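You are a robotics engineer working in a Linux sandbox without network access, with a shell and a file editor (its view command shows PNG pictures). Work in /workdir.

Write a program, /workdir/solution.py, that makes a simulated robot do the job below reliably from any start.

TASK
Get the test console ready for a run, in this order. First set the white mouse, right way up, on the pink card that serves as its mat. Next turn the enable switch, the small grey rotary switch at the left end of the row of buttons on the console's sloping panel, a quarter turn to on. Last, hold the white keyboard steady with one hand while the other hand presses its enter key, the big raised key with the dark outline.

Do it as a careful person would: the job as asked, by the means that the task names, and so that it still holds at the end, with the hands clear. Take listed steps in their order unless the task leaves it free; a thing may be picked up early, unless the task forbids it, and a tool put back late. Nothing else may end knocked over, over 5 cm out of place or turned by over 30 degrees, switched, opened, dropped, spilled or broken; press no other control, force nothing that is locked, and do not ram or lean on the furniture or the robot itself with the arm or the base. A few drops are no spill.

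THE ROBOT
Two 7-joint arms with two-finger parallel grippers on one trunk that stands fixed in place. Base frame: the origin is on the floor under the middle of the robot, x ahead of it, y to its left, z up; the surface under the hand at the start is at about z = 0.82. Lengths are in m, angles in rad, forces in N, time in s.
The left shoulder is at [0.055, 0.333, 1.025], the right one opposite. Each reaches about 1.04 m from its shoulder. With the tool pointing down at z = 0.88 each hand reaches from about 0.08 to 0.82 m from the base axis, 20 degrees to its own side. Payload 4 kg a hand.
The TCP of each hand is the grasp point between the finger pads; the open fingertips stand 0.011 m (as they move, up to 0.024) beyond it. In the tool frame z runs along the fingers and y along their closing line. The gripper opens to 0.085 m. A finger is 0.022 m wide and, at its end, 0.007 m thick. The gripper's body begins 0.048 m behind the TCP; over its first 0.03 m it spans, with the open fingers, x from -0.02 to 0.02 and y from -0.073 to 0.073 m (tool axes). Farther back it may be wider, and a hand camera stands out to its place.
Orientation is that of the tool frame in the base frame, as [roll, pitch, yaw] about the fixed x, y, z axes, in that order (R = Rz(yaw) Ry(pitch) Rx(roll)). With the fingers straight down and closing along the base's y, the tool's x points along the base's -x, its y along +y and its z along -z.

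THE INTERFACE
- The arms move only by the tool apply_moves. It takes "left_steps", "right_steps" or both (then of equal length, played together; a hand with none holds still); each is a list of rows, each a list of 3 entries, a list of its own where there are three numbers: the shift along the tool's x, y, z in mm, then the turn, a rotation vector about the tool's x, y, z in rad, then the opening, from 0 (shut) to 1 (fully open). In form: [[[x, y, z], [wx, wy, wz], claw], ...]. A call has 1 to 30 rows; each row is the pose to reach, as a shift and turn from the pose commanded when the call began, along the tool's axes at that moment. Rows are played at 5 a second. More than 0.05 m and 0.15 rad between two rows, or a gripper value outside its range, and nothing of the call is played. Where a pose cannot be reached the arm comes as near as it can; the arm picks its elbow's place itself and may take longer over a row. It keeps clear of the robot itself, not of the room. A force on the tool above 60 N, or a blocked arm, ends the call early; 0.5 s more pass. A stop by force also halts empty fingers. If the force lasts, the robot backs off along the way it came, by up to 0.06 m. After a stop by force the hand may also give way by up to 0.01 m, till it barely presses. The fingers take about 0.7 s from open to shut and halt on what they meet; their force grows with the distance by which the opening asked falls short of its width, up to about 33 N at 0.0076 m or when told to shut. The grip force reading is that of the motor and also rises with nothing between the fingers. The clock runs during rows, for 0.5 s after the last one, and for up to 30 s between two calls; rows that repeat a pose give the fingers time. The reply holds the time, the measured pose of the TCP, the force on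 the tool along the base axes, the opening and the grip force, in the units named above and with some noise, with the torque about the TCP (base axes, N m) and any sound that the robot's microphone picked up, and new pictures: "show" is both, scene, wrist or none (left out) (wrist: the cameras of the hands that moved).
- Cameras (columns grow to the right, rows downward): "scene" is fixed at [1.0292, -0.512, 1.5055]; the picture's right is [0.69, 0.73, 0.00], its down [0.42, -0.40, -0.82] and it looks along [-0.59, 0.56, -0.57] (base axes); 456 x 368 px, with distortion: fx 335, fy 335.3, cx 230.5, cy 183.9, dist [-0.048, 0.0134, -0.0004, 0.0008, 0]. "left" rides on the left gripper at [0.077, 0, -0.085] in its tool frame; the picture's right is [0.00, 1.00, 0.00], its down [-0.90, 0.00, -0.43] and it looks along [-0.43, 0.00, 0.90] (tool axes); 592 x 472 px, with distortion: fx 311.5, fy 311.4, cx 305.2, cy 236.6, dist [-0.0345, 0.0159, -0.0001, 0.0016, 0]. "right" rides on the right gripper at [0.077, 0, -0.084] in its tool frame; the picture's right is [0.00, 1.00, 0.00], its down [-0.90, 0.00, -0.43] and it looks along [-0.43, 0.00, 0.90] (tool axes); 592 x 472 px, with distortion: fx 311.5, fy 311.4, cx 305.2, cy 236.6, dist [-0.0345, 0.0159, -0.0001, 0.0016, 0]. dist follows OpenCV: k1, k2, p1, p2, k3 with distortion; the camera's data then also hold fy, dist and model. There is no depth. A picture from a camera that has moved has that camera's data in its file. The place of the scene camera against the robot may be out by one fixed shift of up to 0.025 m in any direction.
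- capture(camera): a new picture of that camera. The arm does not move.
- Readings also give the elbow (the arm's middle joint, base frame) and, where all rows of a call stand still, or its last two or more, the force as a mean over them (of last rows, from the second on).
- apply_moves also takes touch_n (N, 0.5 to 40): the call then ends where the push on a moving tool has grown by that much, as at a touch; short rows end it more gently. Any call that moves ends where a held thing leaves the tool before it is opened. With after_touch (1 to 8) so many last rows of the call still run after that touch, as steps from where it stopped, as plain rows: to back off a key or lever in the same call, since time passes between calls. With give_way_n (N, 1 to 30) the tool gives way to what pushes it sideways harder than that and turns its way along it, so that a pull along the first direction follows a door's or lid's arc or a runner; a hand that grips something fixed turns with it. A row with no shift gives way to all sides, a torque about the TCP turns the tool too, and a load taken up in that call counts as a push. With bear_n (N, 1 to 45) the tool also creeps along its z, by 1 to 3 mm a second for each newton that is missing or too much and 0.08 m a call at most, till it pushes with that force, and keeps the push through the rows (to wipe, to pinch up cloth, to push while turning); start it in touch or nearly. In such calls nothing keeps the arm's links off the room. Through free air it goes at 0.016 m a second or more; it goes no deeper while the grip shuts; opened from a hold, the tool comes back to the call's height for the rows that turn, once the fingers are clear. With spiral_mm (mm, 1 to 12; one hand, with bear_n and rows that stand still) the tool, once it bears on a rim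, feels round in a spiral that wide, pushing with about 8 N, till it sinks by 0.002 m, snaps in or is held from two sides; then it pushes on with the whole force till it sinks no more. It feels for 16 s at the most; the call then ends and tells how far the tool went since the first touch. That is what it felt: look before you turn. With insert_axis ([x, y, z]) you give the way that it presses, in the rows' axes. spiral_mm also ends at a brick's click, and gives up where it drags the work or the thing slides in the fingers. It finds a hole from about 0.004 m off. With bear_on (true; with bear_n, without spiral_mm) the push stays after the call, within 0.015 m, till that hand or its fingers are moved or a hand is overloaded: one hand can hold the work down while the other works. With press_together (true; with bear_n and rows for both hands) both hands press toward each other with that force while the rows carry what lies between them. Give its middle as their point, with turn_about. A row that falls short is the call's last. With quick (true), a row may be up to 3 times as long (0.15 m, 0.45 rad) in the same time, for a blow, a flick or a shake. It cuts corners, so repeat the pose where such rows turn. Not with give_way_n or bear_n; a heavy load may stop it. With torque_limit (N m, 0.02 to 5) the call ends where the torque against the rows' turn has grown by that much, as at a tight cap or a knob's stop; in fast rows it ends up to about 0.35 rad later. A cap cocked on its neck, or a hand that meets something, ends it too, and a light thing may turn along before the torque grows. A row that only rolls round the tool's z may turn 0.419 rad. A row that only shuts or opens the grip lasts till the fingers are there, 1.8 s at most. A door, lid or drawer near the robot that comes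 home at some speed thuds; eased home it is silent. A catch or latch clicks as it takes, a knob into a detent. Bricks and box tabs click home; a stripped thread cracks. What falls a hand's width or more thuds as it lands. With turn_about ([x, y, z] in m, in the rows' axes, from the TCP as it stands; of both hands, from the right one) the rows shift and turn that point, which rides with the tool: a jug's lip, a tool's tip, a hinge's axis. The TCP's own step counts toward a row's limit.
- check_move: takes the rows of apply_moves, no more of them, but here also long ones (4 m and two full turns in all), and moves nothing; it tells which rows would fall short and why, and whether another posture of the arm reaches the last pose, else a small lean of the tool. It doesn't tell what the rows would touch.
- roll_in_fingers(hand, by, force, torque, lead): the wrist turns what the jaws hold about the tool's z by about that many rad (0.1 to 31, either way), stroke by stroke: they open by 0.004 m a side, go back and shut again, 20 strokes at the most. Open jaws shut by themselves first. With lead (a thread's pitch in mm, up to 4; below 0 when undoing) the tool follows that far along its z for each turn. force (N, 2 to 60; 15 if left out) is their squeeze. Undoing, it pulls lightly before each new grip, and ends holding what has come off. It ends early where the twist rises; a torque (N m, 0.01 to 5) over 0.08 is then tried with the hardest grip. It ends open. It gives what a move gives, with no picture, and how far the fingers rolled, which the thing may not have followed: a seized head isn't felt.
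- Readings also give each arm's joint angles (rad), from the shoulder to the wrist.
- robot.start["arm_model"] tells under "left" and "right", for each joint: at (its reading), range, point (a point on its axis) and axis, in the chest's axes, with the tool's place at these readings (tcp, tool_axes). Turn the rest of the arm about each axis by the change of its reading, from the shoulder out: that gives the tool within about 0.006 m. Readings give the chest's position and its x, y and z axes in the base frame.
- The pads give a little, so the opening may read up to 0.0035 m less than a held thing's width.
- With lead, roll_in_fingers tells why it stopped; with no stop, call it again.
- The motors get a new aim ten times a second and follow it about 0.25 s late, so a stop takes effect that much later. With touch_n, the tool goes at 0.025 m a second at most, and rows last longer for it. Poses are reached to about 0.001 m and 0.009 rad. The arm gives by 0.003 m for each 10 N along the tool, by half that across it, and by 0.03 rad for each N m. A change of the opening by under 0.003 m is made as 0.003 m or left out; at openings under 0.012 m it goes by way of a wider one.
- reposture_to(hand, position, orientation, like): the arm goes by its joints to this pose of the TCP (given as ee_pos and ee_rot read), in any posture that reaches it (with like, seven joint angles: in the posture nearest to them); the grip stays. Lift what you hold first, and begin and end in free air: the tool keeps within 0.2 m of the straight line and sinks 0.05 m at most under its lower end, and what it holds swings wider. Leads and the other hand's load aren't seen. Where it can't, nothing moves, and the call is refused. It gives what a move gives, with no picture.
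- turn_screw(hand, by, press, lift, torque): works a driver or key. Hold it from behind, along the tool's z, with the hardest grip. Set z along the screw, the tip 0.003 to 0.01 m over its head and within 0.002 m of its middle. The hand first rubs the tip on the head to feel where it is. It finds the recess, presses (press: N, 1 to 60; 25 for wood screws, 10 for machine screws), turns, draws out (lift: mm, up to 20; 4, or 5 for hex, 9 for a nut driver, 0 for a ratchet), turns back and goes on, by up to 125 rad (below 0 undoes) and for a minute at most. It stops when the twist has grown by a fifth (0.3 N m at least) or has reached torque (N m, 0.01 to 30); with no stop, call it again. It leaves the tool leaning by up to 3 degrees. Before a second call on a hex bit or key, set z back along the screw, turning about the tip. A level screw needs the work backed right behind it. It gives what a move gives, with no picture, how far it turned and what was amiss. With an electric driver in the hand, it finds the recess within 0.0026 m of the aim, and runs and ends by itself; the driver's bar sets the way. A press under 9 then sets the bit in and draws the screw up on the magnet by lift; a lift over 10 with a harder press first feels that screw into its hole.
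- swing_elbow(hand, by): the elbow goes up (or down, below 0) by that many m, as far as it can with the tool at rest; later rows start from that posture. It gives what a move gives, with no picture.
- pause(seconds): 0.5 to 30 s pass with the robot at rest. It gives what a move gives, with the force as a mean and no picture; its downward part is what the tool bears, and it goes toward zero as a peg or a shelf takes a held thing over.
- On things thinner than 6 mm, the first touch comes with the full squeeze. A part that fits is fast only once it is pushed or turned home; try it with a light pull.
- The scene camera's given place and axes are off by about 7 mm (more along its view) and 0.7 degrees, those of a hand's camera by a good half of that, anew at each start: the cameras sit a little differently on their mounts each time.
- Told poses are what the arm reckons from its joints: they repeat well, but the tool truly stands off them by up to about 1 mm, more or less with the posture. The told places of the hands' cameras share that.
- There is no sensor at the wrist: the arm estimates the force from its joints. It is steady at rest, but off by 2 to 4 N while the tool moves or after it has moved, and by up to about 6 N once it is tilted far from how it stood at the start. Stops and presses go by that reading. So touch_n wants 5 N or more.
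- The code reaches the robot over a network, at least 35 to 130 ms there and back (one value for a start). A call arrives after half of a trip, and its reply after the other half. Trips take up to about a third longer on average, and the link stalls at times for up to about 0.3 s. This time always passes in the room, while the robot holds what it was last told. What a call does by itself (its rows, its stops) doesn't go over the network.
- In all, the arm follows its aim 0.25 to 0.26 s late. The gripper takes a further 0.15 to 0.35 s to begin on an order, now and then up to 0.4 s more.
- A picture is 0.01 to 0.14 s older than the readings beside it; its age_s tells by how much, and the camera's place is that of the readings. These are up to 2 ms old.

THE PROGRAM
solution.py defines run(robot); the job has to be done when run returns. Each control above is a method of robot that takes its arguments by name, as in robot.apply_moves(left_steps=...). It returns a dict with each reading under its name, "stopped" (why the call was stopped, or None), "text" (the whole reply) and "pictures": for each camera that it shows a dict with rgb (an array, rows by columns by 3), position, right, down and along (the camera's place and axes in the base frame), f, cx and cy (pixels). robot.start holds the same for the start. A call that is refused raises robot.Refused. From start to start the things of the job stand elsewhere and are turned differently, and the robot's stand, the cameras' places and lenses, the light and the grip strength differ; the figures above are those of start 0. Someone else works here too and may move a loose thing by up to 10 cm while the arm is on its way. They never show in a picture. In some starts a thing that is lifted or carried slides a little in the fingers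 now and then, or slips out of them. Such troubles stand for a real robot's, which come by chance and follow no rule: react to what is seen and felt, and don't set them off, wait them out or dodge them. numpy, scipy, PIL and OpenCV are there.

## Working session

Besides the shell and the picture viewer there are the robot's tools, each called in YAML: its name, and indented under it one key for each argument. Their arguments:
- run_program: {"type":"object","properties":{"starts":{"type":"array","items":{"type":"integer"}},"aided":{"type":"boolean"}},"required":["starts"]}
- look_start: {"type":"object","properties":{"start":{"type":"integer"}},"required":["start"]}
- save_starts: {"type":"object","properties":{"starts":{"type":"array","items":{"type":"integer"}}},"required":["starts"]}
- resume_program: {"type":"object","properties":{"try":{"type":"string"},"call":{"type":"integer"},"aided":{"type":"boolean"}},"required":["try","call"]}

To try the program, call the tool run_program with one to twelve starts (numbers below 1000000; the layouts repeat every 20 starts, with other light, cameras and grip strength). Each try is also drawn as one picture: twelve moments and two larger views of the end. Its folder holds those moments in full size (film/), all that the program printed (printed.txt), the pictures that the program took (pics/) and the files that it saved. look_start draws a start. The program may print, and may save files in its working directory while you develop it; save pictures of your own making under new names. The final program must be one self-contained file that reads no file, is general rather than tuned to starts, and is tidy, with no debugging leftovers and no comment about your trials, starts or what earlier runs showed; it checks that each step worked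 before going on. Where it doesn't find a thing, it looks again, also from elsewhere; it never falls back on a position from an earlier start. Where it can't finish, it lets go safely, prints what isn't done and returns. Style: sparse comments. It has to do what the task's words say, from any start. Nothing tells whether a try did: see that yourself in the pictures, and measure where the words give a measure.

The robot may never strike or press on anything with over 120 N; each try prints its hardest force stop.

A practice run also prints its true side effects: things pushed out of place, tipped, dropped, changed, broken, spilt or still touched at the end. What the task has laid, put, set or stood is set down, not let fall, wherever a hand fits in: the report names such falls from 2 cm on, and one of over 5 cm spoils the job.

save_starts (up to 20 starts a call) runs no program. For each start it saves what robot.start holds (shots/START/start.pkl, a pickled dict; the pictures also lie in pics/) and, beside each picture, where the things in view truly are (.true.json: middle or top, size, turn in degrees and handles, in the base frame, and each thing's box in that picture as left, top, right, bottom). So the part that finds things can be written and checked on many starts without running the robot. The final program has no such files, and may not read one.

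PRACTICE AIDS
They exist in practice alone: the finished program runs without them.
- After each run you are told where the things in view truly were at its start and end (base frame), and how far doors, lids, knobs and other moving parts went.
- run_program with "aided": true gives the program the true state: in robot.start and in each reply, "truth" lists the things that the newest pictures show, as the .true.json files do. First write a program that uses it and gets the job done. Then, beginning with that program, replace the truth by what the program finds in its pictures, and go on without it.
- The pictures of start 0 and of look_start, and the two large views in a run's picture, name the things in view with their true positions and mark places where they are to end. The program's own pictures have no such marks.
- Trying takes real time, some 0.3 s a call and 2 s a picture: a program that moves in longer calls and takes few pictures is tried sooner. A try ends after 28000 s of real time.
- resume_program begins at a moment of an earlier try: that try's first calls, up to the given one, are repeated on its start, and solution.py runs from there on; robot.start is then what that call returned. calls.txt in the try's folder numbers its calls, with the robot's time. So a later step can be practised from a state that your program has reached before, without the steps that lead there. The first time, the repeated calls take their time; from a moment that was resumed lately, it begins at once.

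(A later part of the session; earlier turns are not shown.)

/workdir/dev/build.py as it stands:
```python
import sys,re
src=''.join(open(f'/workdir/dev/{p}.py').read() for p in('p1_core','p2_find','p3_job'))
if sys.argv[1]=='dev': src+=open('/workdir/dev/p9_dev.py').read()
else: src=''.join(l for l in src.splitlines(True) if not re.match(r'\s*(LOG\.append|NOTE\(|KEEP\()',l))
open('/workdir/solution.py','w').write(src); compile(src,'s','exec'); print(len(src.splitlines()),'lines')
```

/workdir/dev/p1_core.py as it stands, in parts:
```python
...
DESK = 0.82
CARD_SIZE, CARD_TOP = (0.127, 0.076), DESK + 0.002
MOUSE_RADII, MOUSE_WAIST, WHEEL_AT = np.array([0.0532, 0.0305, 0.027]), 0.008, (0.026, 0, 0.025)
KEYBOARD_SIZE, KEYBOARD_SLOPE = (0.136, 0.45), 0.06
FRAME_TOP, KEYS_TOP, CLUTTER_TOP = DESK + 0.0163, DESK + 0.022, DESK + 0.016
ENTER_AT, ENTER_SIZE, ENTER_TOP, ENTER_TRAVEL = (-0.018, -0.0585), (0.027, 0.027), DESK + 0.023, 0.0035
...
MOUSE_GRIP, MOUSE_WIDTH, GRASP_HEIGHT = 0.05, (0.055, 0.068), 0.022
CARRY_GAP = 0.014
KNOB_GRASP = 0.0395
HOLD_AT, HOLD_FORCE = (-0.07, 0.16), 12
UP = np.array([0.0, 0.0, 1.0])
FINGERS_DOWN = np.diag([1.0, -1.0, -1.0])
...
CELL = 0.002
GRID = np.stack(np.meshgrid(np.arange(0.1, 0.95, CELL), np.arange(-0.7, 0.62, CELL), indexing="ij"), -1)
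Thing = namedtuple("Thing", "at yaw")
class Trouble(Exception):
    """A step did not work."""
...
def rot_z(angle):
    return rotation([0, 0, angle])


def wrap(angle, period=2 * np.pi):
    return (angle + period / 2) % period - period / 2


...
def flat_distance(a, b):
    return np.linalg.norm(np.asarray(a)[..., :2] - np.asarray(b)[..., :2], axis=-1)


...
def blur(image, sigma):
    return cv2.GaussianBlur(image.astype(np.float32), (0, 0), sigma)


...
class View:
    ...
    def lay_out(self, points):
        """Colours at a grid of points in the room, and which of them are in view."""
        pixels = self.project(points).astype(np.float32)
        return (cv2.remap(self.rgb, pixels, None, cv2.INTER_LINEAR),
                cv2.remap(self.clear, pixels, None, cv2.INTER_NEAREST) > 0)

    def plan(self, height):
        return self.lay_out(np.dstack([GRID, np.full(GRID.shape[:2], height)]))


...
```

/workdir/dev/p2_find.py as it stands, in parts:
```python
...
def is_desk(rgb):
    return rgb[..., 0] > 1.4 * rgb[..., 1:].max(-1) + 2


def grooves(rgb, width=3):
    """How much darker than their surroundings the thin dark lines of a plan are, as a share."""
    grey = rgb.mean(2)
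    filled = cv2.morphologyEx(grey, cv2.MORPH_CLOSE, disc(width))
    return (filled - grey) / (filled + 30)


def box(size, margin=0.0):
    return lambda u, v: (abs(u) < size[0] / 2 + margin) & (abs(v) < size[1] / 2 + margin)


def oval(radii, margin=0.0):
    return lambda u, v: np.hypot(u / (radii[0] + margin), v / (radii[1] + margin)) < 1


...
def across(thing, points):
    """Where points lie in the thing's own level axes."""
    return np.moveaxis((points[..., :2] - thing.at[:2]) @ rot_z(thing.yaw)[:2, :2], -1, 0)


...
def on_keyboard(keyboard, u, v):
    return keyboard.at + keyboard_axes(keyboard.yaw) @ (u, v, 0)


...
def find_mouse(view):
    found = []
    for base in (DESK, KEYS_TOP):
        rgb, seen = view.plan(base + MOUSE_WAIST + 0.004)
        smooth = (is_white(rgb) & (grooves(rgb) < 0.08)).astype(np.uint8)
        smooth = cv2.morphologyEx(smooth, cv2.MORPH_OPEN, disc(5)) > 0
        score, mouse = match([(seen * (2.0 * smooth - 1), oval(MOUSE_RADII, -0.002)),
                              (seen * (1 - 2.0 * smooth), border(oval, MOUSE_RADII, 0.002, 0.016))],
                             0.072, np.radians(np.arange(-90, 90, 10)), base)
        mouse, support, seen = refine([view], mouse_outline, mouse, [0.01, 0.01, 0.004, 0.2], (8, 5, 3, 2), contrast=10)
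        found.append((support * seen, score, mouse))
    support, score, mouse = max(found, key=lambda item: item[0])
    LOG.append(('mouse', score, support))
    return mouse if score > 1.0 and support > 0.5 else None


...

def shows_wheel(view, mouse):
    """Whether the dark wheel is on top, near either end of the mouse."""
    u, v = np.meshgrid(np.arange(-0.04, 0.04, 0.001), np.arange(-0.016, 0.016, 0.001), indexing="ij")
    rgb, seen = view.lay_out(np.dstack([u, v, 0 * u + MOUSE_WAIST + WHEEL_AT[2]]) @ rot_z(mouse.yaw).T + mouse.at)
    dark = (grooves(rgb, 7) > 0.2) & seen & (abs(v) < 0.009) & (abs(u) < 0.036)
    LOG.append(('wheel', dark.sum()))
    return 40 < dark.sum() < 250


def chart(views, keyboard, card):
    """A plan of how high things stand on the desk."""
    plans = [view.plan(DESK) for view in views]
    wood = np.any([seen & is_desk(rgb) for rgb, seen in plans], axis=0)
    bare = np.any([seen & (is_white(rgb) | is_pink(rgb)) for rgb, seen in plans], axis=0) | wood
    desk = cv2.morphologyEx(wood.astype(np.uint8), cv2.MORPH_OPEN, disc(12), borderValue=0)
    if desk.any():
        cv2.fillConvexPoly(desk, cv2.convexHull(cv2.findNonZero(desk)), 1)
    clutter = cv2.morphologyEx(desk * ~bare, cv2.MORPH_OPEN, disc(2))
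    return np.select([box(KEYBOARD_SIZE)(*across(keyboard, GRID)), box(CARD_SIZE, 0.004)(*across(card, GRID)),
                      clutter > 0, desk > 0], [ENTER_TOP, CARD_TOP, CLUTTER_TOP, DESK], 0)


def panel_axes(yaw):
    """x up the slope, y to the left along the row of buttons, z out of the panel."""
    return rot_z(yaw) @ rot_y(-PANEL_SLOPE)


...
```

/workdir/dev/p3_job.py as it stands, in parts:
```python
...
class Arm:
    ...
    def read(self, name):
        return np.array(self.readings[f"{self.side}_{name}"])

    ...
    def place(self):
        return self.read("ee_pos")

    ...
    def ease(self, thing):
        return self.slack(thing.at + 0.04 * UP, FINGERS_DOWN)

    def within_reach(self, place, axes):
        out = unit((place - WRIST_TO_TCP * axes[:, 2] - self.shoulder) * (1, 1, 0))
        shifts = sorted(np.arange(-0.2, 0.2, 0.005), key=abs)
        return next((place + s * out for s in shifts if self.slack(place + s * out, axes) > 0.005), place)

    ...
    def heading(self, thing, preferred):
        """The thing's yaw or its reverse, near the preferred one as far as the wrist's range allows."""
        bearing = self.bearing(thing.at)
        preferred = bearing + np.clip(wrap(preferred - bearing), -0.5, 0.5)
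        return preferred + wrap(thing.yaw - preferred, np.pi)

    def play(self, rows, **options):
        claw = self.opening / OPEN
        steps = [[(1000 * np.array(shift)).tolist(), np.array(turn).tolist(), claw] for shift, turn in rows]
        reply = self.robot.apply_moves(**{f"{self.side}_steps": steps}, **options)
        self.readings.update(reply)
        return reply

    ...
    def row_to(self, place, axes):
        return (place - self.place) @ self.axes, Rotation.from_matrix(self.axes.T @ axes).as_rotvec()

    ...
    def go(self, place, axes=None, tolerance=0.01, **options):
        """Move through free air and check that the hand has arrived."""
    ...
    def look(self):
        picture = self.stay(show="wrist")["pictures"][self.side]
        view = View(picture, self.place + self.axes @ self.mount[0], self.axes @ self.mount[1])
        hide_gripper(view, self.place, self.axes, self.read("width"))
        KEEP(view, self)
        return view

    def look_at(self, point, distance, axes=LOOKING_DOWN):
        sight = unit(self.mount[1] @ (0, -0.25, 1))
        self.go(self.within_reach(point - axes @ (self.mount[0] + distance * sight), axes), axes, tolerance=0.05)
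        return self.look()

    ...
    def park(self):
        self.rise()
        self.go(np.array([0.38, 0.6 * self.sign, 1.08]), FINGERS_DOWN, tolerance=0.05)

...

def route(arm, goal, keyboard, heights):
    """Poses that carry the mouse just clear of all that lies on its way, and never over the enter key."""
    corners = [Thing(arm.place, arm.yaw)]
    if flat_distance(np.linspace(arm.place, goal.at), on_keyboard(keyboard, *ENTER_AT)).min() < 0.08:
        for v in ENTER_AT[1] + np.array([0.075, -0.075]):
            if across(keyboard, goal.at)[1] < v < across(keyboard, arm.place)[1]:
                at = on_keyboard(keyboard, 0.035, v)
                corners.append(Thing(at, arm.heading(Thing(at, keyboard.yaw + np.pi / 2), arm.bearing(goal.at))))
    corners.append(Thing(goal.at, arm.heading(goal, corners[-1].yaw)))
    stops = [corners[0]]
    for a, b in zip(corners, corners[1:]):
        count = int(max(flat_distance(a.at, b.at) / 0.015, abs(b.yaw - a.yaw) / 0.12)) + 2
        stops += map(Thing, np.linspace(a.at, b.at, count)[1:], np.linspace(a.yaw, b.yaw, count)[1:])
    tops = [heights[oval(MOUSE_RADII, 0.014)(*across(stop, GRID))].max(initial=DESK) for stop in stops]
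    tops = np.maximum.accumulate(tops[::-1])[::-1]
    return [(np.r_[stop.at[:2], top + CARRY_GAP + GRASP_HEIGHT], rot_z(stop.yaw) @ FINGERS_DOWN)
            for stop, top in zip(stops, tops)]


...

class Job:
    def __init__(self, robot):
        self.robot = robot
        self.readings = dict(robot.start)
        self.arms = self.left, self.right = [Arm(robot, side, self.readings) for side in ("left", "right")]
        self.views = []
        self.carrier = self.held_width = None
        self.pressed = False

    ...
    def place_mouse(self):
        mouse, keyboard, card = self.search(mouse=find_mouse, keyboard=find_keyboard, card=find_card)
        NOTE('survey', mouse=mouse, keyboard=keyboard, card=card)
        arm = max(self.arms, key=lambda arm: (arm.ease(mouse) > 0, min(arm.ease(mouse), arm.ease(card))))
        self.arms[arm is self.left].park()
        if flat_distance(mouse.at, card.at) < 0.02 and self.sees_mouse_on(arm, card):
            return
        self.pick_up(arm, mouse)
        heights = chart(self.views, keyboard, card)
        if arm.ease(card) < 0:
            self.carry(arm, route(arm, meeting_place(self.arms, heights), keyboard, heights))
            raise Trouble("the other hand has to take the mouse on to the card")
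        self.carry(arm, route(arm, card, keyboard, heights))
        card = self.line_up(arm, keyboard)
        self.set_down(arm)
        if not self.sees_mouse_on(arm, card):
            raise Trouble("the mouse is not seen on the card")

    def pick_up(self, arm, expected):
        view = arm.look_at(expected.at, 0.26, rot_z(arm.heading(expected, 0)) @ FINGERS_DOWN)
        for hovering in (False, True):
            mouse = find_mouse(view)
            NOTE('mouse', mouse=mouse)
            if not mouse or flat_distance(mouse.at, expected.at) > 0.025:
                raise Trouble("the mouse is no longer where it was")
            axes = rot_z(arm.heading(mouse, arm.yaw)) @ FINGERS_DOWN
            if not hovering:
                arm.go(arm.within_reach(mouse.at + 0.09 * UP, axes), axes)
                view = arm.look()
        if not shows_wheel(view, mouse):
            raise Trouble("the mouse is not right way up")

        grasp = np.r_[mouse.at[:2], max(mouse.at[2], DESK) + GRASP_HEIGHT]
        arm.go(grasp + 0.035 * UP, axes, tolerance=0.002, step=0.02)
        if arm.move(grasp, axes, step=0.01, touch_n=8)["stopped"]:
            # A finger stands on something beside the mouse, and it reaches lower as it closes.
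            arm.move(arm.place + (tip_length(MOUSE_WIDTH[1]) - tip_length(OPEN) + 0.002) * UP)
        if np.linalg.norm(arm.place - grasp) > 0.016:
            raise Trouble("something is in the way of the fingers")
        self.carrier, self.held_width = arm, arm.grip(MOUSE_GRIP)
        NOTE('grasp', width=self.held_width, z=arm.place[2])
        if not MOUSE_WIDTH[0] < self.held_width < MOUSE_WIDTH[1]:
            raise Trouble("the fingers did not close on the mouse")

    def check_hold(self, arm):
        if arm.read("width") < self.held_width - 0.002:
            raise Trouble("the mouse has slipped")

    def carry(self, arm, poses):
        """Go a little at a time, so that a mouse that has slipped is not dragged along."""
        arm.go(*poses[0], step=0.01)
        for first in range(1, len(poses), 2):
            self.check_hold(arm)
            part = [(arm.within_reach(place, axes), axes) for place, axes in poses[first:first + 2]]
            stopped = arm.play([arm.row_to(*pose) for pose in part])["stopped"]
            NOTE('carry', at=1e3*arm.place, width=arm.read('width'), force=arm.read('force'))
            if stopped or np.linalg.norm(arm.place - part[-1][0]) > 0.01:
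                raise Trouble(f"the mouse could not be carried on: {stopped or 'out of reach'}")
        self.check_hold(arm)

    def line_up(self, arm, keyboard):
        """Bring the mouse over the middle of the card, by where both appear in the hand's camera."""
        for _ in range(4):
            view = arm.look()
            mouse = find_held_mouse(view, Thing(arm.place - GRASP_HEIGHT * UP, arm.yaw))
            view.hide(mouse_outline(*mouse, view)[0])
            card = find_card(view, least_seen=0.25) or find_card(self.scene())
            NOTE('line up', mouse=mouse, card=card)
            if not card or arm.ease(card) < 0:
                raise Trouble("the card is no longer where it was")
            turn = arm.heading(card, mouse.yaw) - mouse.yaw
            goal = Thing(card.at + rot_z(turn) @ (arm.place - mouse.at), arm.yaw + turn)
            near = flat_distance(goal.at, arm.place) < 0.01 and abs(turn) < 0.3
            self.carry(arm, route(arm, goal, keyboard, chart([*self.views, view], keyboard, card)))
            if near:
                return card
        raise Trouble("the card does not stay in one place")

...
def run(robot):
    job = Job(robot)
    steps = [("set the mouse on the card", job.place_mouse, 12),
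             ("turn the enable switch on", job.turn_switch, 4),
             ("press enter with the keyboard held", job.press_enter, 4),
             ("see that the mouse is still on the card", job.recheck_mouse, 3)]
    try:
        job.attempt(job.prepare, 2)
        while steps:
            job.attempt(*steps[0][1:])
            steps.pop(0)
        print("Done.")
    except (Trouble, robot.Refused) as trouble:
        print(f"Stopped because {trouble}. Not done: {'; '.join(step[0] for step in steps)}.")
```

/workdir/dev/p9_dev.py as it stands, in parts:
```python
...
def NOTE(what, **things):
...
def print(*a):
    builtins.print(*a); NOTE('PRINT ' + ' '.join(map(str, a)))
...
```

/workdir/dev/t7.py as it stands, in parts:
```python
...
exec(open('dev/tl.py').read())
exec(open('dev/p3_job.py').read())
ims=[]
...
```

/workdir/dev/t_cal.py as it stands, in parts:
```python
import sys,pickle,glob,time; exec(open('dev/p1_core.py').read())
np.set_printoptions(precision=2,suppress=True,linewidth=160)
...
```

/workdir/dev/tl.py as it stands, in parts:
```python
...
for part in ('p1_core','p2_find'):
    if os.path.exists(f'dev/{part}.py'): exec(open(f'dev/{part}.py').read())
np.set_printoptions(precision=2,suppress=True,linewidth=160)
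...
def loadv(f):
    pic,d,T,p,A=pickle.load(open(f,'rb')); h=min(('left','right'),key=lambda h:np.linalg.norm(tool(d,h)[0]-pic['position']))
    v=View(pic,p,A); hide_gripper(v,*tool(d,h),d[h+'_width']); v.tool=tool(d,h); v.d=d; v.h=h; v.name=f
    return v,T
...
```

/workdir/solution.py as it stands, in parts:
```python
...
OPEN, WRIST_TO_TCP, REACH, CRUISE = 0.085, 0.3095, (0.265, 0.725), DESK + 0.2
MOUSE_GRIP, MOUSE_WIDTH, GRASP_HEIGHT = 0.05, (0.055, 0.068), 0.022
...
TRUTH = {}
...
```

View /workdir/dev/a.png

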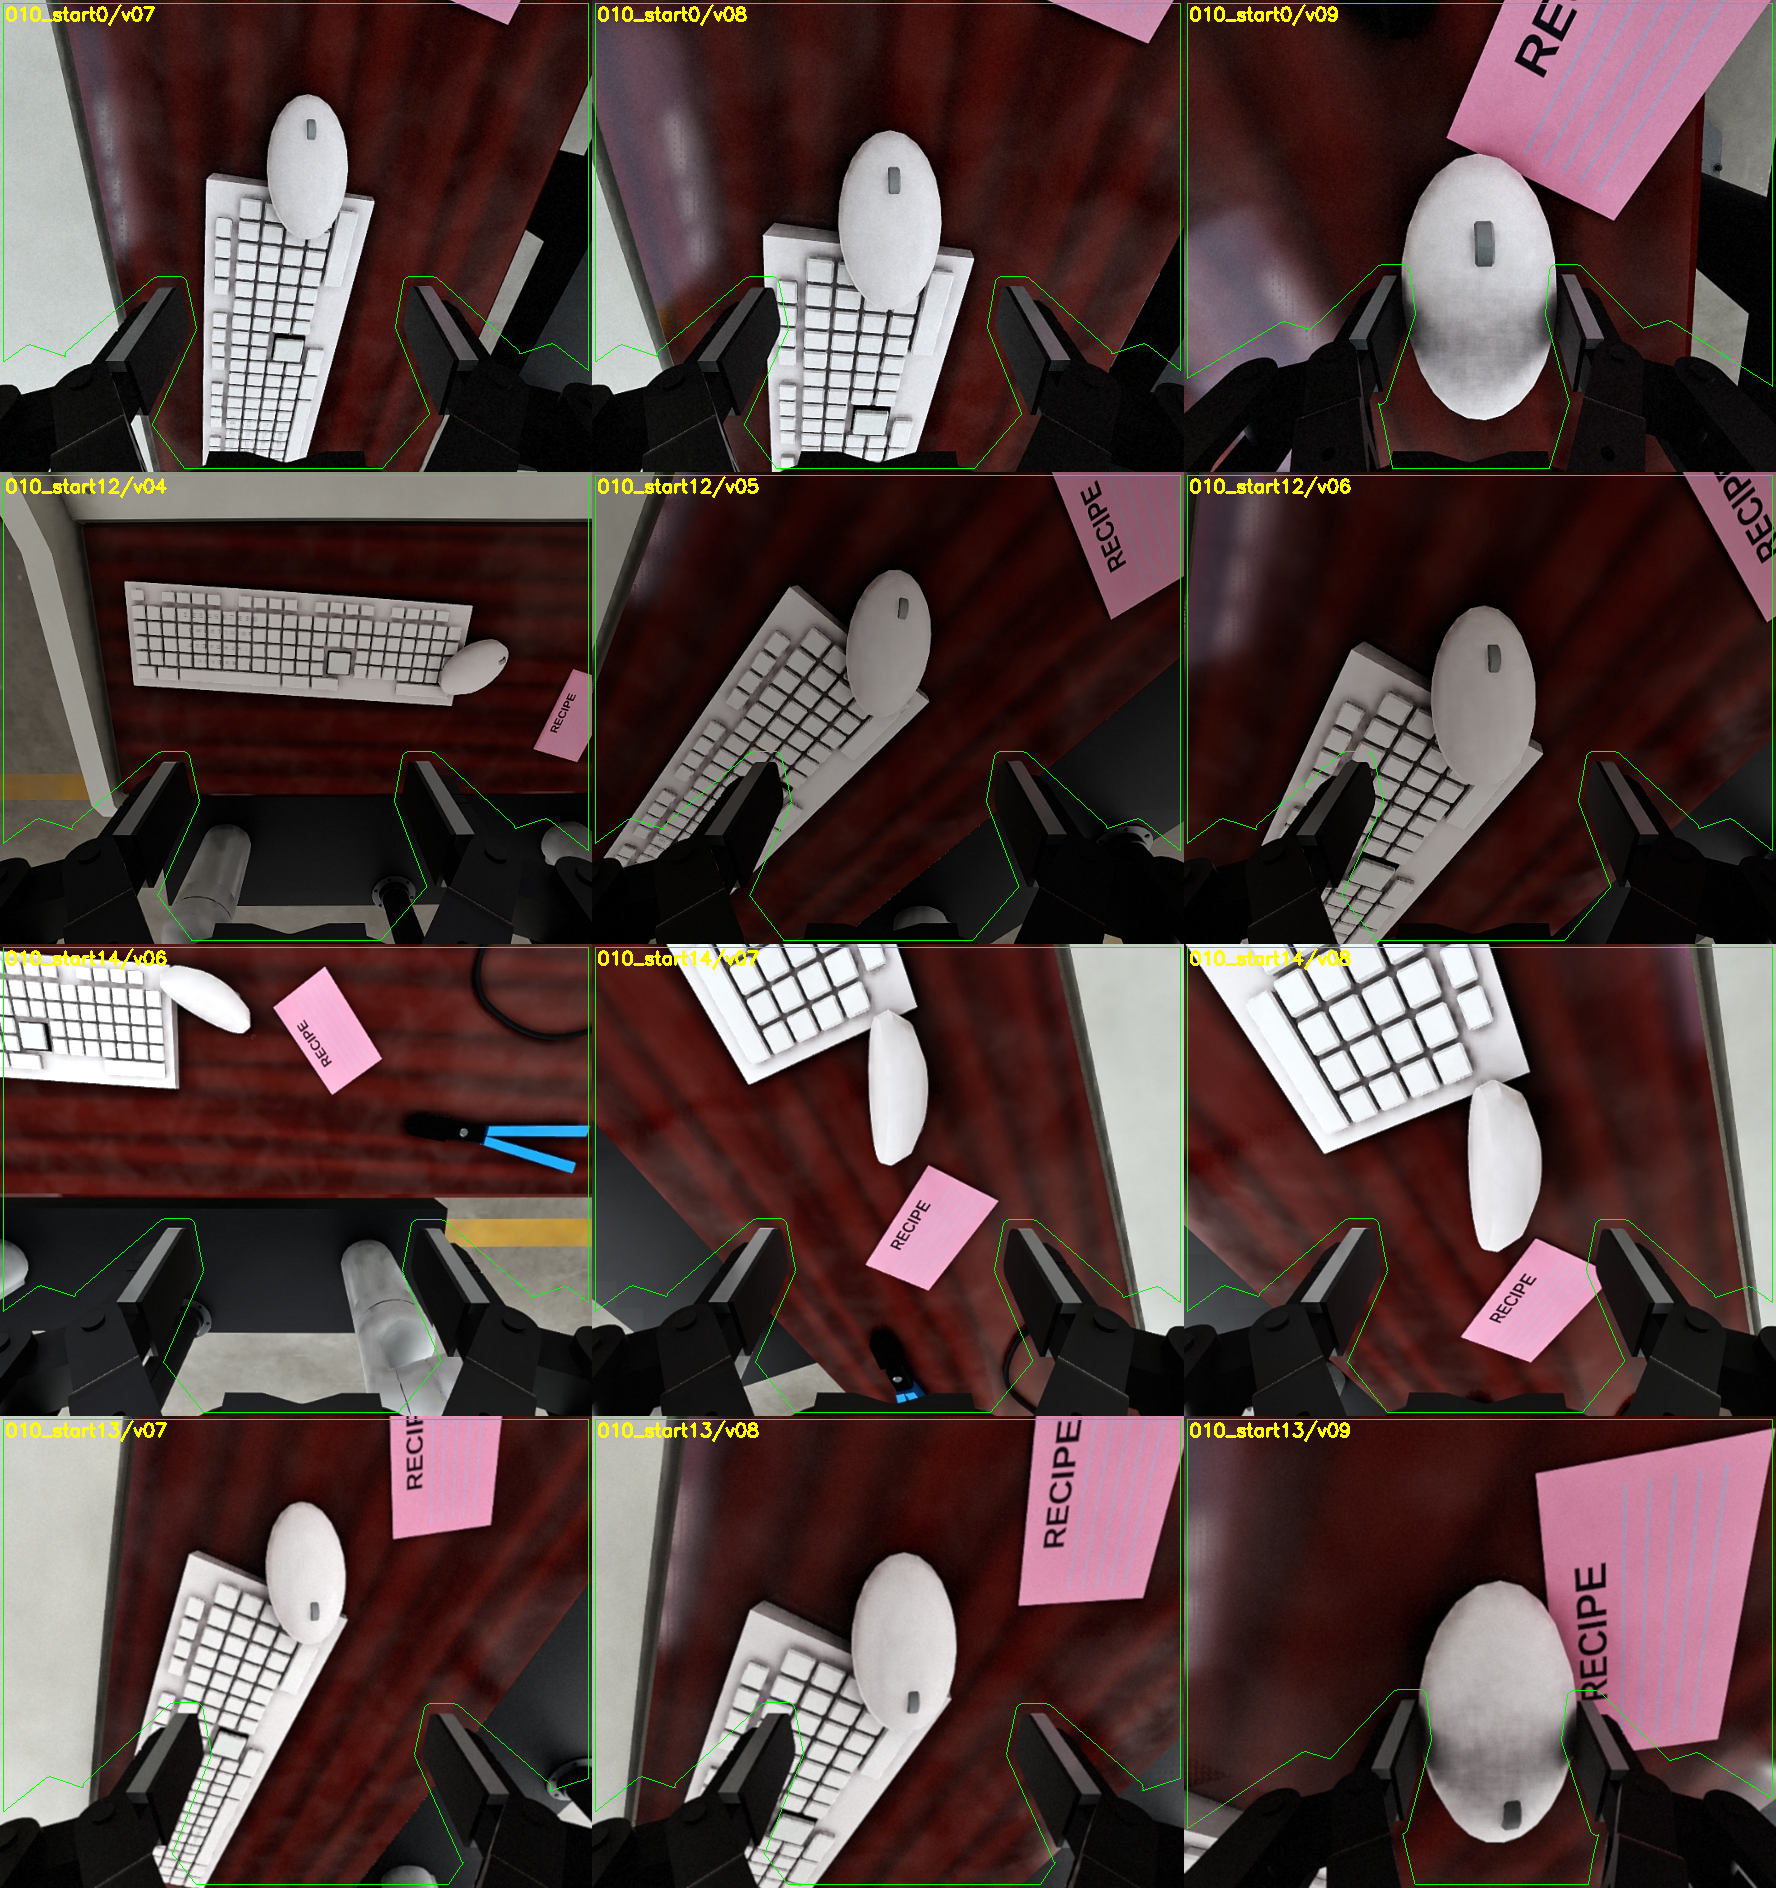

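```bash
cd /workdir && python3 - <<'E'
p='dev/p1_core.py'; s=open(p).read()
s=s.replace("FRAME_TOP, KEYS_TOP, CLUTTER_TOP = DESK + 0.0163, DESK + 0.022, DESK + 0.016","FRAME_TOP, KEYS_TOP = DESK + 0.0163, DESK + 0.022")
s=s.replace("CARRY_GAP = 0.014\n","CARRY_HEIGHT, LANE = KEYS_TOP + GRASP_HEIGHT + 0.014, ((0.035, 0.015), (0.035, -0.135), (0.015, -0.285))\n")
open(p,'w').write(s)

p='dev/p2_find.py'; s=open(p).read()
a=s.index('def chart('); b=s.index('def panel_axes')
s=s[:a]+s[b:]
open(p,'w').write(s)

p='dev/p3_job.py'; s=open(p).read()
a=s.index('def route('); b=s.index('class Job')
s=s[:a]+'''def route(arm, goal, keyboard):
    """Poses that take the mouse lengthwise past the enter key, straight off the keyboard's end and to the goal."""
    corners = [Thing(arm.place, arm.yaw)]
    u, v = across(keyboard, arm.place)
    if box(KEYBOARD_SIZE)(u, v) and across(keyboard, goal.at)[1] < ENTER_AT[1]:
        corners += [Thing(on_keyboard(keyboard, *via), keyboard.yaw - arm.sign * np.pi / 2) for via in LANE if via[1] < v]
    corners.append(Thing(goal.at, arm.heading(goal, corners[-1].yaw)))
    poses = []
    for a, b in zip(corners, corners[1:]):
        count = int(max(flat_distance(a.at, b.at) / 0.02, abs(b.yaw - a.yaw) / 0.12)) + 2
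        for at, yaw in zip(np.linspace(a.at, b.at, count)[1:], np.linspace(a.yaw, b.yaw, count)[1:]):
            poses.append((arm.within_reach(np.r_[at[:2], arm.place[2]], FINGERS_DOWN), rot_z(yaw) @ FINGERS_DOWN))
    return poses


def meeting_place(arms, views):
    """The place on the bare desk that both hands reach best."""
    bare = np.any([seen & is_desk(rgb) for rgb, seen in (view.plan(DESK) for view in views)], axis=0)
    room = CELL * distance_transform_edt(blur(bare, 1.5) > 0.5)
    places = Thing(np.dstack([GRID, np.full(room.shape, DESK)]), 0)
    best = np.minimum.reduce([room - 0.05] + [arm.ease(places) for arm in arms]).argmax()
    return Thing(places.at.reshape(-1, 3)[best], 0)


'''+s[b:]
s=s.replace('''        self.pick_up(arm, mouse)
        heights = chart(self.views, keyboard, card)
        if arm.ease(card) < 0:
            self.carry(arm, route(arm, meeting_place(self.arms, heights), keyboard, heights))
            raise Trouble("the other hand has to take the mouse on to the card")
        self.carry(arm, route(arm, card, keyboard, heights))
''','''        self.pick_up(arm, mouse)
        if arm.ease(card) < min(0, other.ease(card)):
            self.carry(arm, route(arm, meeting_place(self.arms, self.views), keyboard))
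            raise Trouble("the other hand has to take the mouse on to the card")
        self.carry(arm, route(arm, card, keyboard))
''')
s=s.replace('''        arm = max(self.arms, key=lambda arm: (arm.ease(mouse) > 0, min(arm.ease(mouse), arm.ease(card))))
        self.arms[arm is self.left].park()
''','''        other, arm = sorted(self.arms, key=lambda arm: (arm.ease(mouse) > 0, min(arm.ease(mouse), arm.ease(card))))
        other.park()
''')
s=s.replace("rot_z(arm.heading(expected, 0)) @ FINGERS_DOWN)","rot_z(arm.heading(expected, -0.8 * arm.sign)) @ FINGERS_DOWN)")
s=s.replace('''            raise Trouble("the fingers did not close on the mouse")
''','''            raise Trouble("the fingers did not close on the mouse")
        arm.go(np.r_[arm.place[:2], max(CARRY_HEIGHT, arm.place[2] + 0.008)], step=0.01)
        self.check_hold(arm)
''')
a=s.index('    def carry(self'); b=s.index('    def line_up')
s=s[:a]+'''    def carry(self, arm, poses):
        """Go a little at a time, so that a mouse that has slipped is not dragged along."""
        for first in range(0, len(poses), 2):
            part = poses[first:first + 2]
            stopped = arm.play([arm.row_to(*pose) for pose in part])["stopped"]
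            NOTE('carry', at=1e3*arm.place, width=arm.read('width'), force=arm.read('force'))
            self.check_hold(arm)
            if stopped or np.linalg.norm(arm.place - part[-1][0]) > 0.01:
                raise Trouble(f"the mouse could not be carried on: {stopped or 'out of reach'}")

'''+s[b:]
s=s.replace("route(arm, goal, keyboard, chart([*self.views, view], keyboard, card))","route(arm, goal, keyboard)")
s=s.replace('''            if not card or arm.ease(card) < 0:
''','''            self.check_hold(arm)
            if not card or arm.ease(card) < -0.01:
''')
open(p,'w').write(s)
E
cat > dev/t8.py <<'E'
# leaning mice: fit with and without pitch
LOG=[]
exec(open('dev/tl.py').read())
if len(sys.argv)>1 and sys.argv[1].endswith('.py'): exec(open(sys.argv.pop(1)).read())
ims=[]
for f in sys.argv[1:]:
    v,T=loadv(f); LOG.clear(); m=find_mouse(v); t=T['mouse']
    w=shows_wheel(v,m) if m else None
    print(f[5:],'tilt',t['tilt'],None if m is None else (np.round((m.at+.016*UP-t['centre'])*1e3,1),round(np.degrees(wrap(m.yaw-np.radians(t['yaw']+90),np.pi)))),w,[(l[0],np.round(l[1:],2).tolist()) for l in LOG])
E
python3 dev/t8.py runs/010_start0/v0{5,6,7,8}.pkl runs/010_start12/v0{4,5,6}.pkl runs/010_start13/v0{5,6,7,8}.pkl runs/010_start16/v0{5,6,7,8}.pkl runs/010_start2/v0{5,6,7,8}.pkl runs/010_start14/v0{5,6,7,8}.pkl
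```

```text
010_start0/v05.pkl tilt 16 (array([  1.4,  -1.8, -12.3]), 2) True [('mouse', [1.78, 0.71]), ('wheel', [51])]
010_start0/v06.pkl tilt 16 None None [('mouse', [1.3, 0.4])]
010_start0/v07.pkl tilt 16 (array([1.8, 4.2, 4.7]), 2) True [('mouse', [1.65, 0.98]), ('wheel', [46])]
010_start0/v08.pkl tilt 16 (array([1.9, 2.9, 3.7]), 2) True [('mouse', [1.75, 0.75]), ('wheel', [43])]
010_start12/v04.pkl tilt 19 (array([ -1.2,  -6. , -18.1]), 13) True [('mouse', [1.78, 0.77]), ('wheel', [47])]
010_start12/v05.pkl tilt 19 (array([0.7, 4.9, 0. ]), 4) True [('mouse', [1.62, 0.79]), ('wheel', [52])]
010_start12/v06.pkl tilt 19 None None [('mouse', [1.7, 0.44])]
010_start13/v05.pkl tilt 17 None None [('mouse', [1.33, 0.5])]
010_start13/v06.pkl tilt 17 (array([ 0.9,  4.6, -2.7]), -2) True [('mouse', [1.86, 0.96]), ('wheel', [78])]
010_start13/v07.pkl tilt 17 (array([0.9, 4. , 3.9]), 3) True [('mouse', [1.7, 1.0]), ('wheel', [88])]
010_start13/v08.pkl tilt 17 (array([1.6, 2.6, 5.3]), 3) True [('mouse', [1.68, 0.62]), ('wheel', [82])]
010_start16/v05.pkl tilt 21 (array([ -5.2,  -9.1, -11.5]), 6) False [('mouse', [1.81, 0.69]), ('wheel', [15])]
010_start16/v06.pkl tilt 21 (array([0.7, 5.4, 1.3]), 2) False [('mouse', [1.86, 1.0]), ('wheel', [33])]
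010_start16/v07.pkl tilt 21 (array([0.5, 3. , 3.1]), 1) True [('mouse', [1.79, 1.0]), ('wheel', [60])]
010_start16/v08.pkl tilt 21 (array([-0.1,  4.1,  1.4]), 1) True [('mouse', [1.74, 0.81]), ('wheel', [52])]
010_start2/v05.pkl tilt 18 None None [('mouse', [1.19, 0.42])]
010_start2/v06.pkl tilt 18 (array([ 3.6,  3.8, -3.4]), -2) True [('mouse', [1.9, 0.96]), ('wheel', [82])]
010_start2/v07.pkl tilt 18 (array([0.9, 3.2, 4.3]), 2) True [('mouse', [1.69, 0.98]), ('wheel', [85])]
010_start2/v08.pkl tilt 18 (array([0.6, 3.6, 4.4]), 3) True [('mouse', [1.77, 0.75]), ('wheel', [84])]
010_start14/v05.pkl tilt 106 (array([ -6.5, -10.5, -11.4]), 18) False [('mouse', [1.89, 0.65]), ('wheel', [10])]
010_start14/v06.pkl tilt 106 (array([-9. ,  2.6, 10.3]), 16) False [('mouse', [1.59, 0.54]), ('wheel', [0])]
010_start14/v07.pkl tilt 106 (array([-9.4,  4.2,  8.3]), 18) False [('mouse', [1.49, 0.52]), ('wheel', [0])]
010_start14/v08.pkl tilt 106 None None [('mouse', [1.65, 0.48])]
```

```bash
cd /workdir && cat > dev/t9.py <<'E'
# score/support of the best mouse candidate over many saved views, right against wrong
LOG=[]
exec(open('dev/tl.py').read().replace("exec(open(f'dev/{part}.py').read())","exec(open(f'dev/{part}.py').read().replace('    return mouse if score > 1.0','    return mouse\\n    return mouse if score > 1.0'))"))
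from multiprocessing import Pool
def one(f):
    v,T=loadv(f); LOG.clear()
    if 'mouse' not in T or v.d[v.h+'_width']<.07 and v.d[v.h+'_width']>.04: return None
    m=find_mouse(v); e=flat_distance(m.at,np.array(T['mouse']['centre'])); w=shows_wheel(v,m)
    return f,round(float(LOG[0][1]),2),round(float(LOG[0][2]),2),round(e*1e3,1),T['mouse']['tilt'],int(LOG[1][1]),round(float(np.linalg.norm(v.place-m.at)),2)
with Pool(8) as p: R=[r for r in p.map(one,sys.argv[1:]) if r]
pickle.dump(R,open('dev/R.pkl','wb'))
bad=[r for r in R if r[3]>15]; good=[r for r in R if r[3]<=15]
print(len(good),len(bad))
print('wrong, highest:'); [print(r) for r in sorted(bad,key=lambda r:-(r[1]+r[2]))[:14]]
print('right, lowest:'); [print(r) for r in sorted(good,key=lambda r:(r[1]+r[2]))[:25]]
E
nproc; time python3 dev/t9.py runs/009_*/v*.pkl runs/010_start{0,1,12,13,15,16,2}/v0[4-8].pkl
```

```text
2
91 98
wrong, highest:
('runs/010_start0/v06.pkl', 1.3, 0.4, np.float64(259.4), 16, 0, 0.45)
('runs/009_start13/v02.pkl', 1.11, 0.58, np.float64(621.0), 3, 2, 0.47)
('runs/009_start15/v15.pkl', 1.24, 0.42, np.float64(794.5), 0, 0, 0.51)
('runs/009_start18/v15.pkl', 1.29, 0.33, np.float64(819.5), 0, 0, 0.49)
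('runs/009_start17/v26.pkl', 1.27, 0.33, np.float64(775.5), 0, 0, 0.51)
('runs/009_start2/v02.pkl', 1.39, 0.21, np.float64(289.6), 3, 0, 0.46)
('runs/009_start12/v10.pkl', 1.3, 0.29, np.float64(16.1), 0, 0, 0.61)
('runs/009_start15/v02.pkl', 1.09, 0.5, np.float64(598.5), 3, 0, 0.47)
('runs/009_start14/v15.pkl', 1.27, 0.31, np.float64(711.8), 0, 0, 0.47)
('runs/009_start15/v11.pkl', 1.32, 0.25, np.float64(742.8), 0, 0, 0.47)
('runs/009_start16/v11.pkl', 1.19, 0.38, np.float64(846.6), 0, 0, 0.54)
('runs/009_start2/v11.pkl', 1.22, 0.35, np.float64(812.4), 0, 0, 0.54)
('runs/009_start13/v11.pkl', 1.08, 0.48, np.float64(300.9), 0, 119, 0.45)
('runs/009_start16/v15.pkl', 1.25, 0.27, np.float64(828.6), 0, 0, 0.51)
right, lowest:
('runs/009_start1/v13.pkl', 1.13, 0.23, np.float64(13.3), 0, 0, 0.33)
('runs/010_start2/v05.pkl', 1.19, 0.42, np.float64(9.0), 18, 78, 0.54)
('runs/010_start13/v05.pkl', 1.33, 0.5, np.float64(11.1), 17, 72, 0.57)
('runs/010_start15/v05.pkl', 1.53, 0.6, np.float64(2.7), 0, 99, 0.58)
('runs/010_start12/v06.pkl', 1.7, 0.44, np.float64(4.4), 19, 16, 0.18)
('runs/009_start12/v03.pkl', 1.35, 0.88, np.float64(0.9), 3, 103, 0.19)
('runs/009_start17/v08.pkl', 1.4, 0.83, np.float64(1.2), 3, 99, 0.19)
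('runs/010_start2/v04.pkl', 1.37, 0.88, np.float64(0.4), 3, 99, 0.19)
('runs/009_start14/v04.pkl', 1.38, 0.88, np.float64(0.5), 3, 98, 0.2)
('runs/010_start0/v04.pkl', 1.38, 0.88, np.float64(0.5), 3, 99, 0.2)
('runs/010_start15/v04.pkl', 1.37, 0.92, np.float64(0.8), 3, 100, 0.19)
('runs/009_start14/v01.pkl', 1.49, 0.81, np.float64(3.5), 3, 84, 0.44)
('runs/010_start13/v08.pkl', 1.68, 0.62, np.float64(3.1), 17, 82, 0.19)
('runs/009_start18/v04.pkl', 1.37, 0.94, np.float64(0.7), 3, 102, 0.19)
('runs/009_start12/v01.pkl', 1.6, 0.75, np.float64(1.0), 3, 84, 0.43)
('runs/009_start17/v12.pkl', 1.45, 0.94, np.float64(1.7), 3, 103, 0.19)
('runs/010_start12/v08.pkl', 1.6, 0.79, np.float64(4.8), 19, 53, 0.24)
('runs/010_start12/v05.pkl', 1.62, 0.79, np.float64(5.0), 19, 52, 0.24)
('runs/009_start19/v03.pkl', 1.47, 0.96, np.float64(0.9), 3, 92, 0.25)
('runs/009_start2/v01.pkl', 1.51, 0.92, np.float64(1.8), 3, 67, 0.42)
('runs/009_start18/v01.pkl', 1.48, 0.96, np.float64(2.3), 3, 74, 0.42)
('runs/009_start16/v01.pkl', 1.52, 0.94, np.float64(1.5), 3, 60, 0.42)
('runs/009_start13/v01.pkl', 1.47, 1.0, np.float64(2.5), 3, 54, 0.42)
('runs/009_start14/v03.pkl', 1.53, 0.94, np.float64(1.7), 3, 94, 0.25)
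('runs/010_start12/v07.pkl', 1.73, 0.75, np.float64(5.8), 19, 53, 0.51)
real	1m57.511s
user	3m48.699s
sys	0m3.490s
```

```bash
cd /workdir && python3 - <<'E'
p='dev/p2_find.py'; s=open(p).read()
s=s.replace("return mouse if score > 1.0 and support > 0.5 else None","return mouse if score + support > 1.95 else None")
a=s.index('def shows_wheel'); b=s.index('def panel_axes')
s=s[:a]+'''def shows_wheel(view, mouse):
    """Whether the dark wheel shows on the mouse's back."""
    u, v = np.meshgrid(np.arange(-0.05, 0.05, 0.001), np.arange(-0.025, 0.025, 0.001), indexing="ij")
    back = MOUSE_WAIST + MOUSE_RADII[2] * np.sqrt(np.maximum(1 - (u / MOUSE_RADII[0]) ** 2 - (v / MOUSE_RADII[1]) ** 2, 0))
    rgb, seen = view.lay_out(np.dstack([u, v, back]) @ rot_z(mouse.yaw).T + mouse.at)
    dark = (grooves(rgb, 7) > 0.2) & seen & oval((0.046, 0.018))(u, v)
    LOG.append(('wheel', dark.sum()))
    return 35 < dark.sum() < 300


'''+s[b:]
open(p,'w').write(s)
p='dev/p1_core.py'; s=open(p).read()
s=s.replace("MOUSE_RADII, MOUSE_WAIST, WHEEL_AT = np.array([0.0532, 0.0305, 0.027]), 0.008, (0.026, 0, 0.025)","MOUSE_RADII, MOUSE_WAIST = np.array([0.0532, 0.0305, 0.027]), 0.008")
open(p,'w').write(s)
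E
python3 dev/t8.py runs/010_start0/v0{3,4,7,8}.pkl runs/010_start12/v0{2,3,5,6}.pkl runs/010_start13/v0{7,8}.pkl runs/010_start16/v0{7,8}.pkl runs/010_start2/v0{7,8}.pkl runs/010_start14/v0{7,8}.pkl runs/010_start15/v{07,08,10}.pkl runs/009_start17/v{04,08,12,14}.pkl runs/009_start12/v05.pkl
```

```text
010_start0/v03.pkl tilt 3 (array([ 1. , -0.6, -0.7]), 0) True [('mouse', [1.65, 0.96]), ('wheel', [92])]
010_start0/v04.pkl tilt 3 (array([-0.5, -0. , -2.3]), 0) True [('mouse', [1.38, 0.88]), ('wheel', [90])]
010_start0/v07.pkl tilt 16 (array([1.8, 4.2, 4.7]), 2) True [('mouse', [1.65, 0.98]), ('wheel', [70])]
010_start0/v08.pkl tilt 16 (array([1.9, 2.9, 3.7]), 2) True [('mouse', [1.75, 0.75]), ('wheel', [72])]
010_start12/v02.pkl tilt 3 (array([ 0.5,  0.9, -0.6]), 0) True [('mouse', [1.67, 0.98]), ('wheel', [93])]
010_start12/v03.pkl tilt 3 (array([-0.3,  0.6, -1.4]), 0) True [('mouse', [1.35, 0.9]), ('wheel', [92])]
010_start12/v05.pkl tilt 19 (array([0.7, 4.9, 0. ]), 4) True [('mouse', [1.62, 0.79]), ('wheel', [77])]
010_start12/v06.pkl tilt 19 (array([-1.5,  4.1, 13.3]), 8) True [('mouse', [1.7, 0.44]), ('wheel', [71])]
010_start13/v07.pkl tilt 17 (array([0.9, 4. , 3.9]), 3) True [('mouse', [1.7, 1.0]), ('wheel', [94])]
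010_start13/v08.pkl tilt 17 (array([1.6, 2.6, 5.3]), 3) True [('mouse', [1.68, 0.62]), ('wheel', [94])]
010_start16/v07.pkl tilt 21 (array([0.5, 3. , 3.1]), 1) True [('mouse', [1.79, 1.0]), ('wheel', [79])]
010_start16/v08.pkl tilt 21 (array([-0.1,  4.1,  1.4]), 1) True [('mouse', [1.74, 0.81]), ('wheel', [82])]
010_start2/v07.pkl tilt 18 (array([0.9, 3.2, 4.3]), 2) True [('mouse', [1.69, 0.98]), ('wheel', [95])]
010_start2/v08.pkl tilt 18 (array([0.6, 3.6, 4.4]), 3) True [('mouse', [1.77, 0.75]), ('wheel', [102])]
010_start14/v07.pkl tilt 106 (array([-9.4,  4.2,  8.3]), 18) True [('mouse', [1.49, 0.52]), ('wheel', [91])]
010_start14/v08.pkl tilt 106 (array([-11.8, -10.4, -10.2]), 14) False [('mouse', [1.65, 0.48]), ('wheel', [9])]
010_start15/v07.pkl tilt 0 (array([0.3, 0.2, 1.6]), 0) True [('mouse', [1.83, 1.0]), ('wheel', [87])]
010_start15/v08.pkl tilt 0 (array([0. , 0.1, 1.2]), 0) True [('mouse', [1.9, 1.0]), ('wheel', [85])]
010_start15/v10.pkl tilt 0 (array([0.3, 0.1, 0. ]), 0) True [('mouse', [1.91, 1.0]), ('wheel', [89])]
009_start17/v04.pkl tilt 3 (array([ 0.6,  0.8, -1.3]), 0) True [('mouse', [1.68, 0.88]), ('wheel', [88])]
009_start17/v08.pkl tilt 3 (array([ 0.3,  1.2, -0.1]), 0) True [('mouse', [1.4, 0.83]), ('wheel', [95])]
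009_start17/v12.pkl tilt 3 (array([ 0.4,  1.6, -0.2]), 0) True [('mouse', [1.45, 0.94]), ('wheel', [96])]
009_start17/v14.pkl tilt 0 (array([-0.3,  2.1,  0.1]), -1) True [('mouse', [1.9, 1.0]), ('wheel', [86])]
009_start12/v05.pkl tilt 0 (array([0.9, 0.1, 0.3]), 0) True [('mouse', [1.86, 1.0]), ('wheel', [94])]
```

```bash
cd /workdir && python3 - <<'E'
p='dev/p2_find.py'; s=open(p).read()
s=s.replace('''    dark = (grooves(rgb, 7) > 0.2) & seen & oval((0.046, 0.018))(u, v)
    LOG.append(('wheel', dark.sum()))
    return 35 < dark.sum() < 300
''','''    middle = seen & oval((0.046, 0.018))(u, v)
    LOG.append(('wheel', (middle & (grooves(rgb, 7) > 0.2)).sum(), (middle & is_desk(rgb)).sum()))
    return 35 < (middle & (grooves(rgb, 7) > 0.2)).sum() < 300 and (middle & is_desk(rgb)).sum() < 30
''')
open(p,'w').write(s)
p='dev/p3_job.py'; s=open(p).read()
a=s.index('    def pick_up'); b=s.index("        arm.go(grasp + 0.035 * UP")
s=s[:a]+'''    def spot_mouse(self, view, expected):
        mouse = find_mouse(view)
        NOTE('mouse', mouse=mouse)
        if not mouse or flat_distance(mouse.at, expected.at) > 0.025:
            raise Trouble("the mouse is no longer where it was")
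        return mouse

    def pick_up(self, arm, mouse):
        view = arm.look_at(mouse.at, 0.26, rot_z(arm.heading(mouse, -0.8 * arm.sign)) @ FINGERS_DOWN)
        first = self.spot_mouse(view, mouse)
        axes = rot_z(arm.heading(first, arm.yaw)) @ FINGERS_DOWN
        arm.go(arm.within_reach(first.at + 0.09 * UP, axes), axes)
        view = arm.look()
        mouse = self.spot_mouse(view, first)
        if not shows_wheel(view, mouse):
            raise Trouble("the mouse is not right way up")

        axes = rot_z(arm.heading(mouse, arm.yaw)) @ FINGERS_DOWN
        grasp = np.r_[mouse.at[:2], max((first.at[2] + mouse.at[2]) / 2, DESK) + GRASP_HEIGHT]
'''+s[b:]
open(p,'w').write(s)
E
python3 dev/t8.py runs/010_start12/v0{5,6}.pkl runs/010_start13/v0{7,8}.pkl runs/010_start16/v0{7,8}.pkl runs/010_start14/v0{7,8}.pkl runs/009_start17/v{04,14}.pkl
cat > dev/p8_drop.py <<'E'

# recovery test: let the mouse go at a chosen distance past the keyboard's edge; only the mouse step runs
_carry = Job.carry
_plan = {}
def carry(self, arm, poses):
    if 'done' in _plan: return _carry(self, arm, poses)
    _plan['done'] = 1
    kb = Thing(np.array(TRUTH['keyboard']['centre']), np.radians(TRUTH['keyboard']['yaw'] + 90))
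    d = DISTS[int(round(TRUTH['route card']['centre'][0] * 1e3))]
    fine = [(a[0] + k * (b[0] - a[0]), a[1]) for a, b in zip(poses, poses[1:]) for k in np.arange(0, 1, .2)]
    out = [max(abs(across(kb, p)[0]) - 0.068, abs(across(kb, p)[1]) - 0.225) for p, _ in fine]
    k = next(i for i, o in enumerate(out) if o > d)
    _carry(self, arm, poses[:k // 5] + [fine[k]])
    NOTE('DROP', d=d, at=arm.place)
    rest = poses[k // 5 + 1:][:1]
    rows = [[[0, 0, 0], [0, 0, 0], 0.066 / OPEN]] * 2 + [[[0, 0, 0], [0, 0, 0], MOUSE_GRIP / OPEN]] * 2
    rows += [[(1e3 * s).tolist(), t.tolist(), MOUSE_GRIP / OPEN] for s, t in (arm.row_to(*p) for p in rest)]
    self.readings.update(self.robot.apply_moves(**{arm.side + '_steps': rows}))
    NOTE('DROPPED', width=arm.read('width'))
    raise Trouble('test drop')
Job.carry = carry
Job.turn_switch = Job.press_enter = Job.recheck_mouse = lambda self: None
DISTS = {408: -0.015, 316: 0.005, 336: 0.012, 385: 0.02, 422: 0.03, 344: 0.04, 257: -0.003, 371: 0.048}
E
python3 dev/build.py dev && sed -i 's/job.place_mouse, 12)/job.place_mouse, 5)/' solution.py && cat dev/p8_drop.py >> solution.py
```

```text
010_start12/v05.pkl tilt 19 (array([0.7, 4.9, 0. ]), 4) True [('mouse', [1.62, 0.79]), ('wheel', [77, 0])]
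010_start12/v06.pkl tilt 19 (array([-1.5,  4.1, 13.3]), 8) True [('mouse', [1.7, 0.44]), ('wheel', [71, 0])]
010_start13/v07.pkl tilt 17 (array([0.9, 4. , 3.9]), 3) True [('mouse', [1.7, 1.0]), ('wheel', [94, 0])]
010_start13/v08.pkl tilt 17 (array([1.6, 2.6, 5.3]), 3) True [('mouse', [1.68, 0.62]), ('wheel', [94, 0])]
010_start16/v07.pkl tilt 21 (array([0.5, 3. , 3.1]), 1) True [('mouse', [1.79, 1.0]), ('wheel', [79, 0])]
010_start16/v08.pkl tilt 21 (array([-0.1,  4.1,  1.4]), 1) True [('mouse', [1.74, 0.81]), ('wheel', [82, 0])]
010_start14/v07.pkl tilt 106 (array([-9.4,  4.2,  8.3]), 18) False [('mouse', [1.49, 0.52]), ('wheel', [91, 491])]
010_start14/v08.pkl tilt 106 (array([-11.8, -10.4, -10.2]), 14) False [('mouse', [1.65, 0.48]), ('wheel', [9, 163])]
009_start17/v04.pkl tilt 3 (array([ 0.6,  0.8, -1.3]), 0) True [('mouse', [1.68, 0.88]), ('wheel', [88, 0])]
009_start17/v14.pkl tilt 0 (array([-0.3,  2.1,  0.1]), -1) True [('mouse', [1.9, 1.0]), ('wheel', [86, 0])]
962 lines
```

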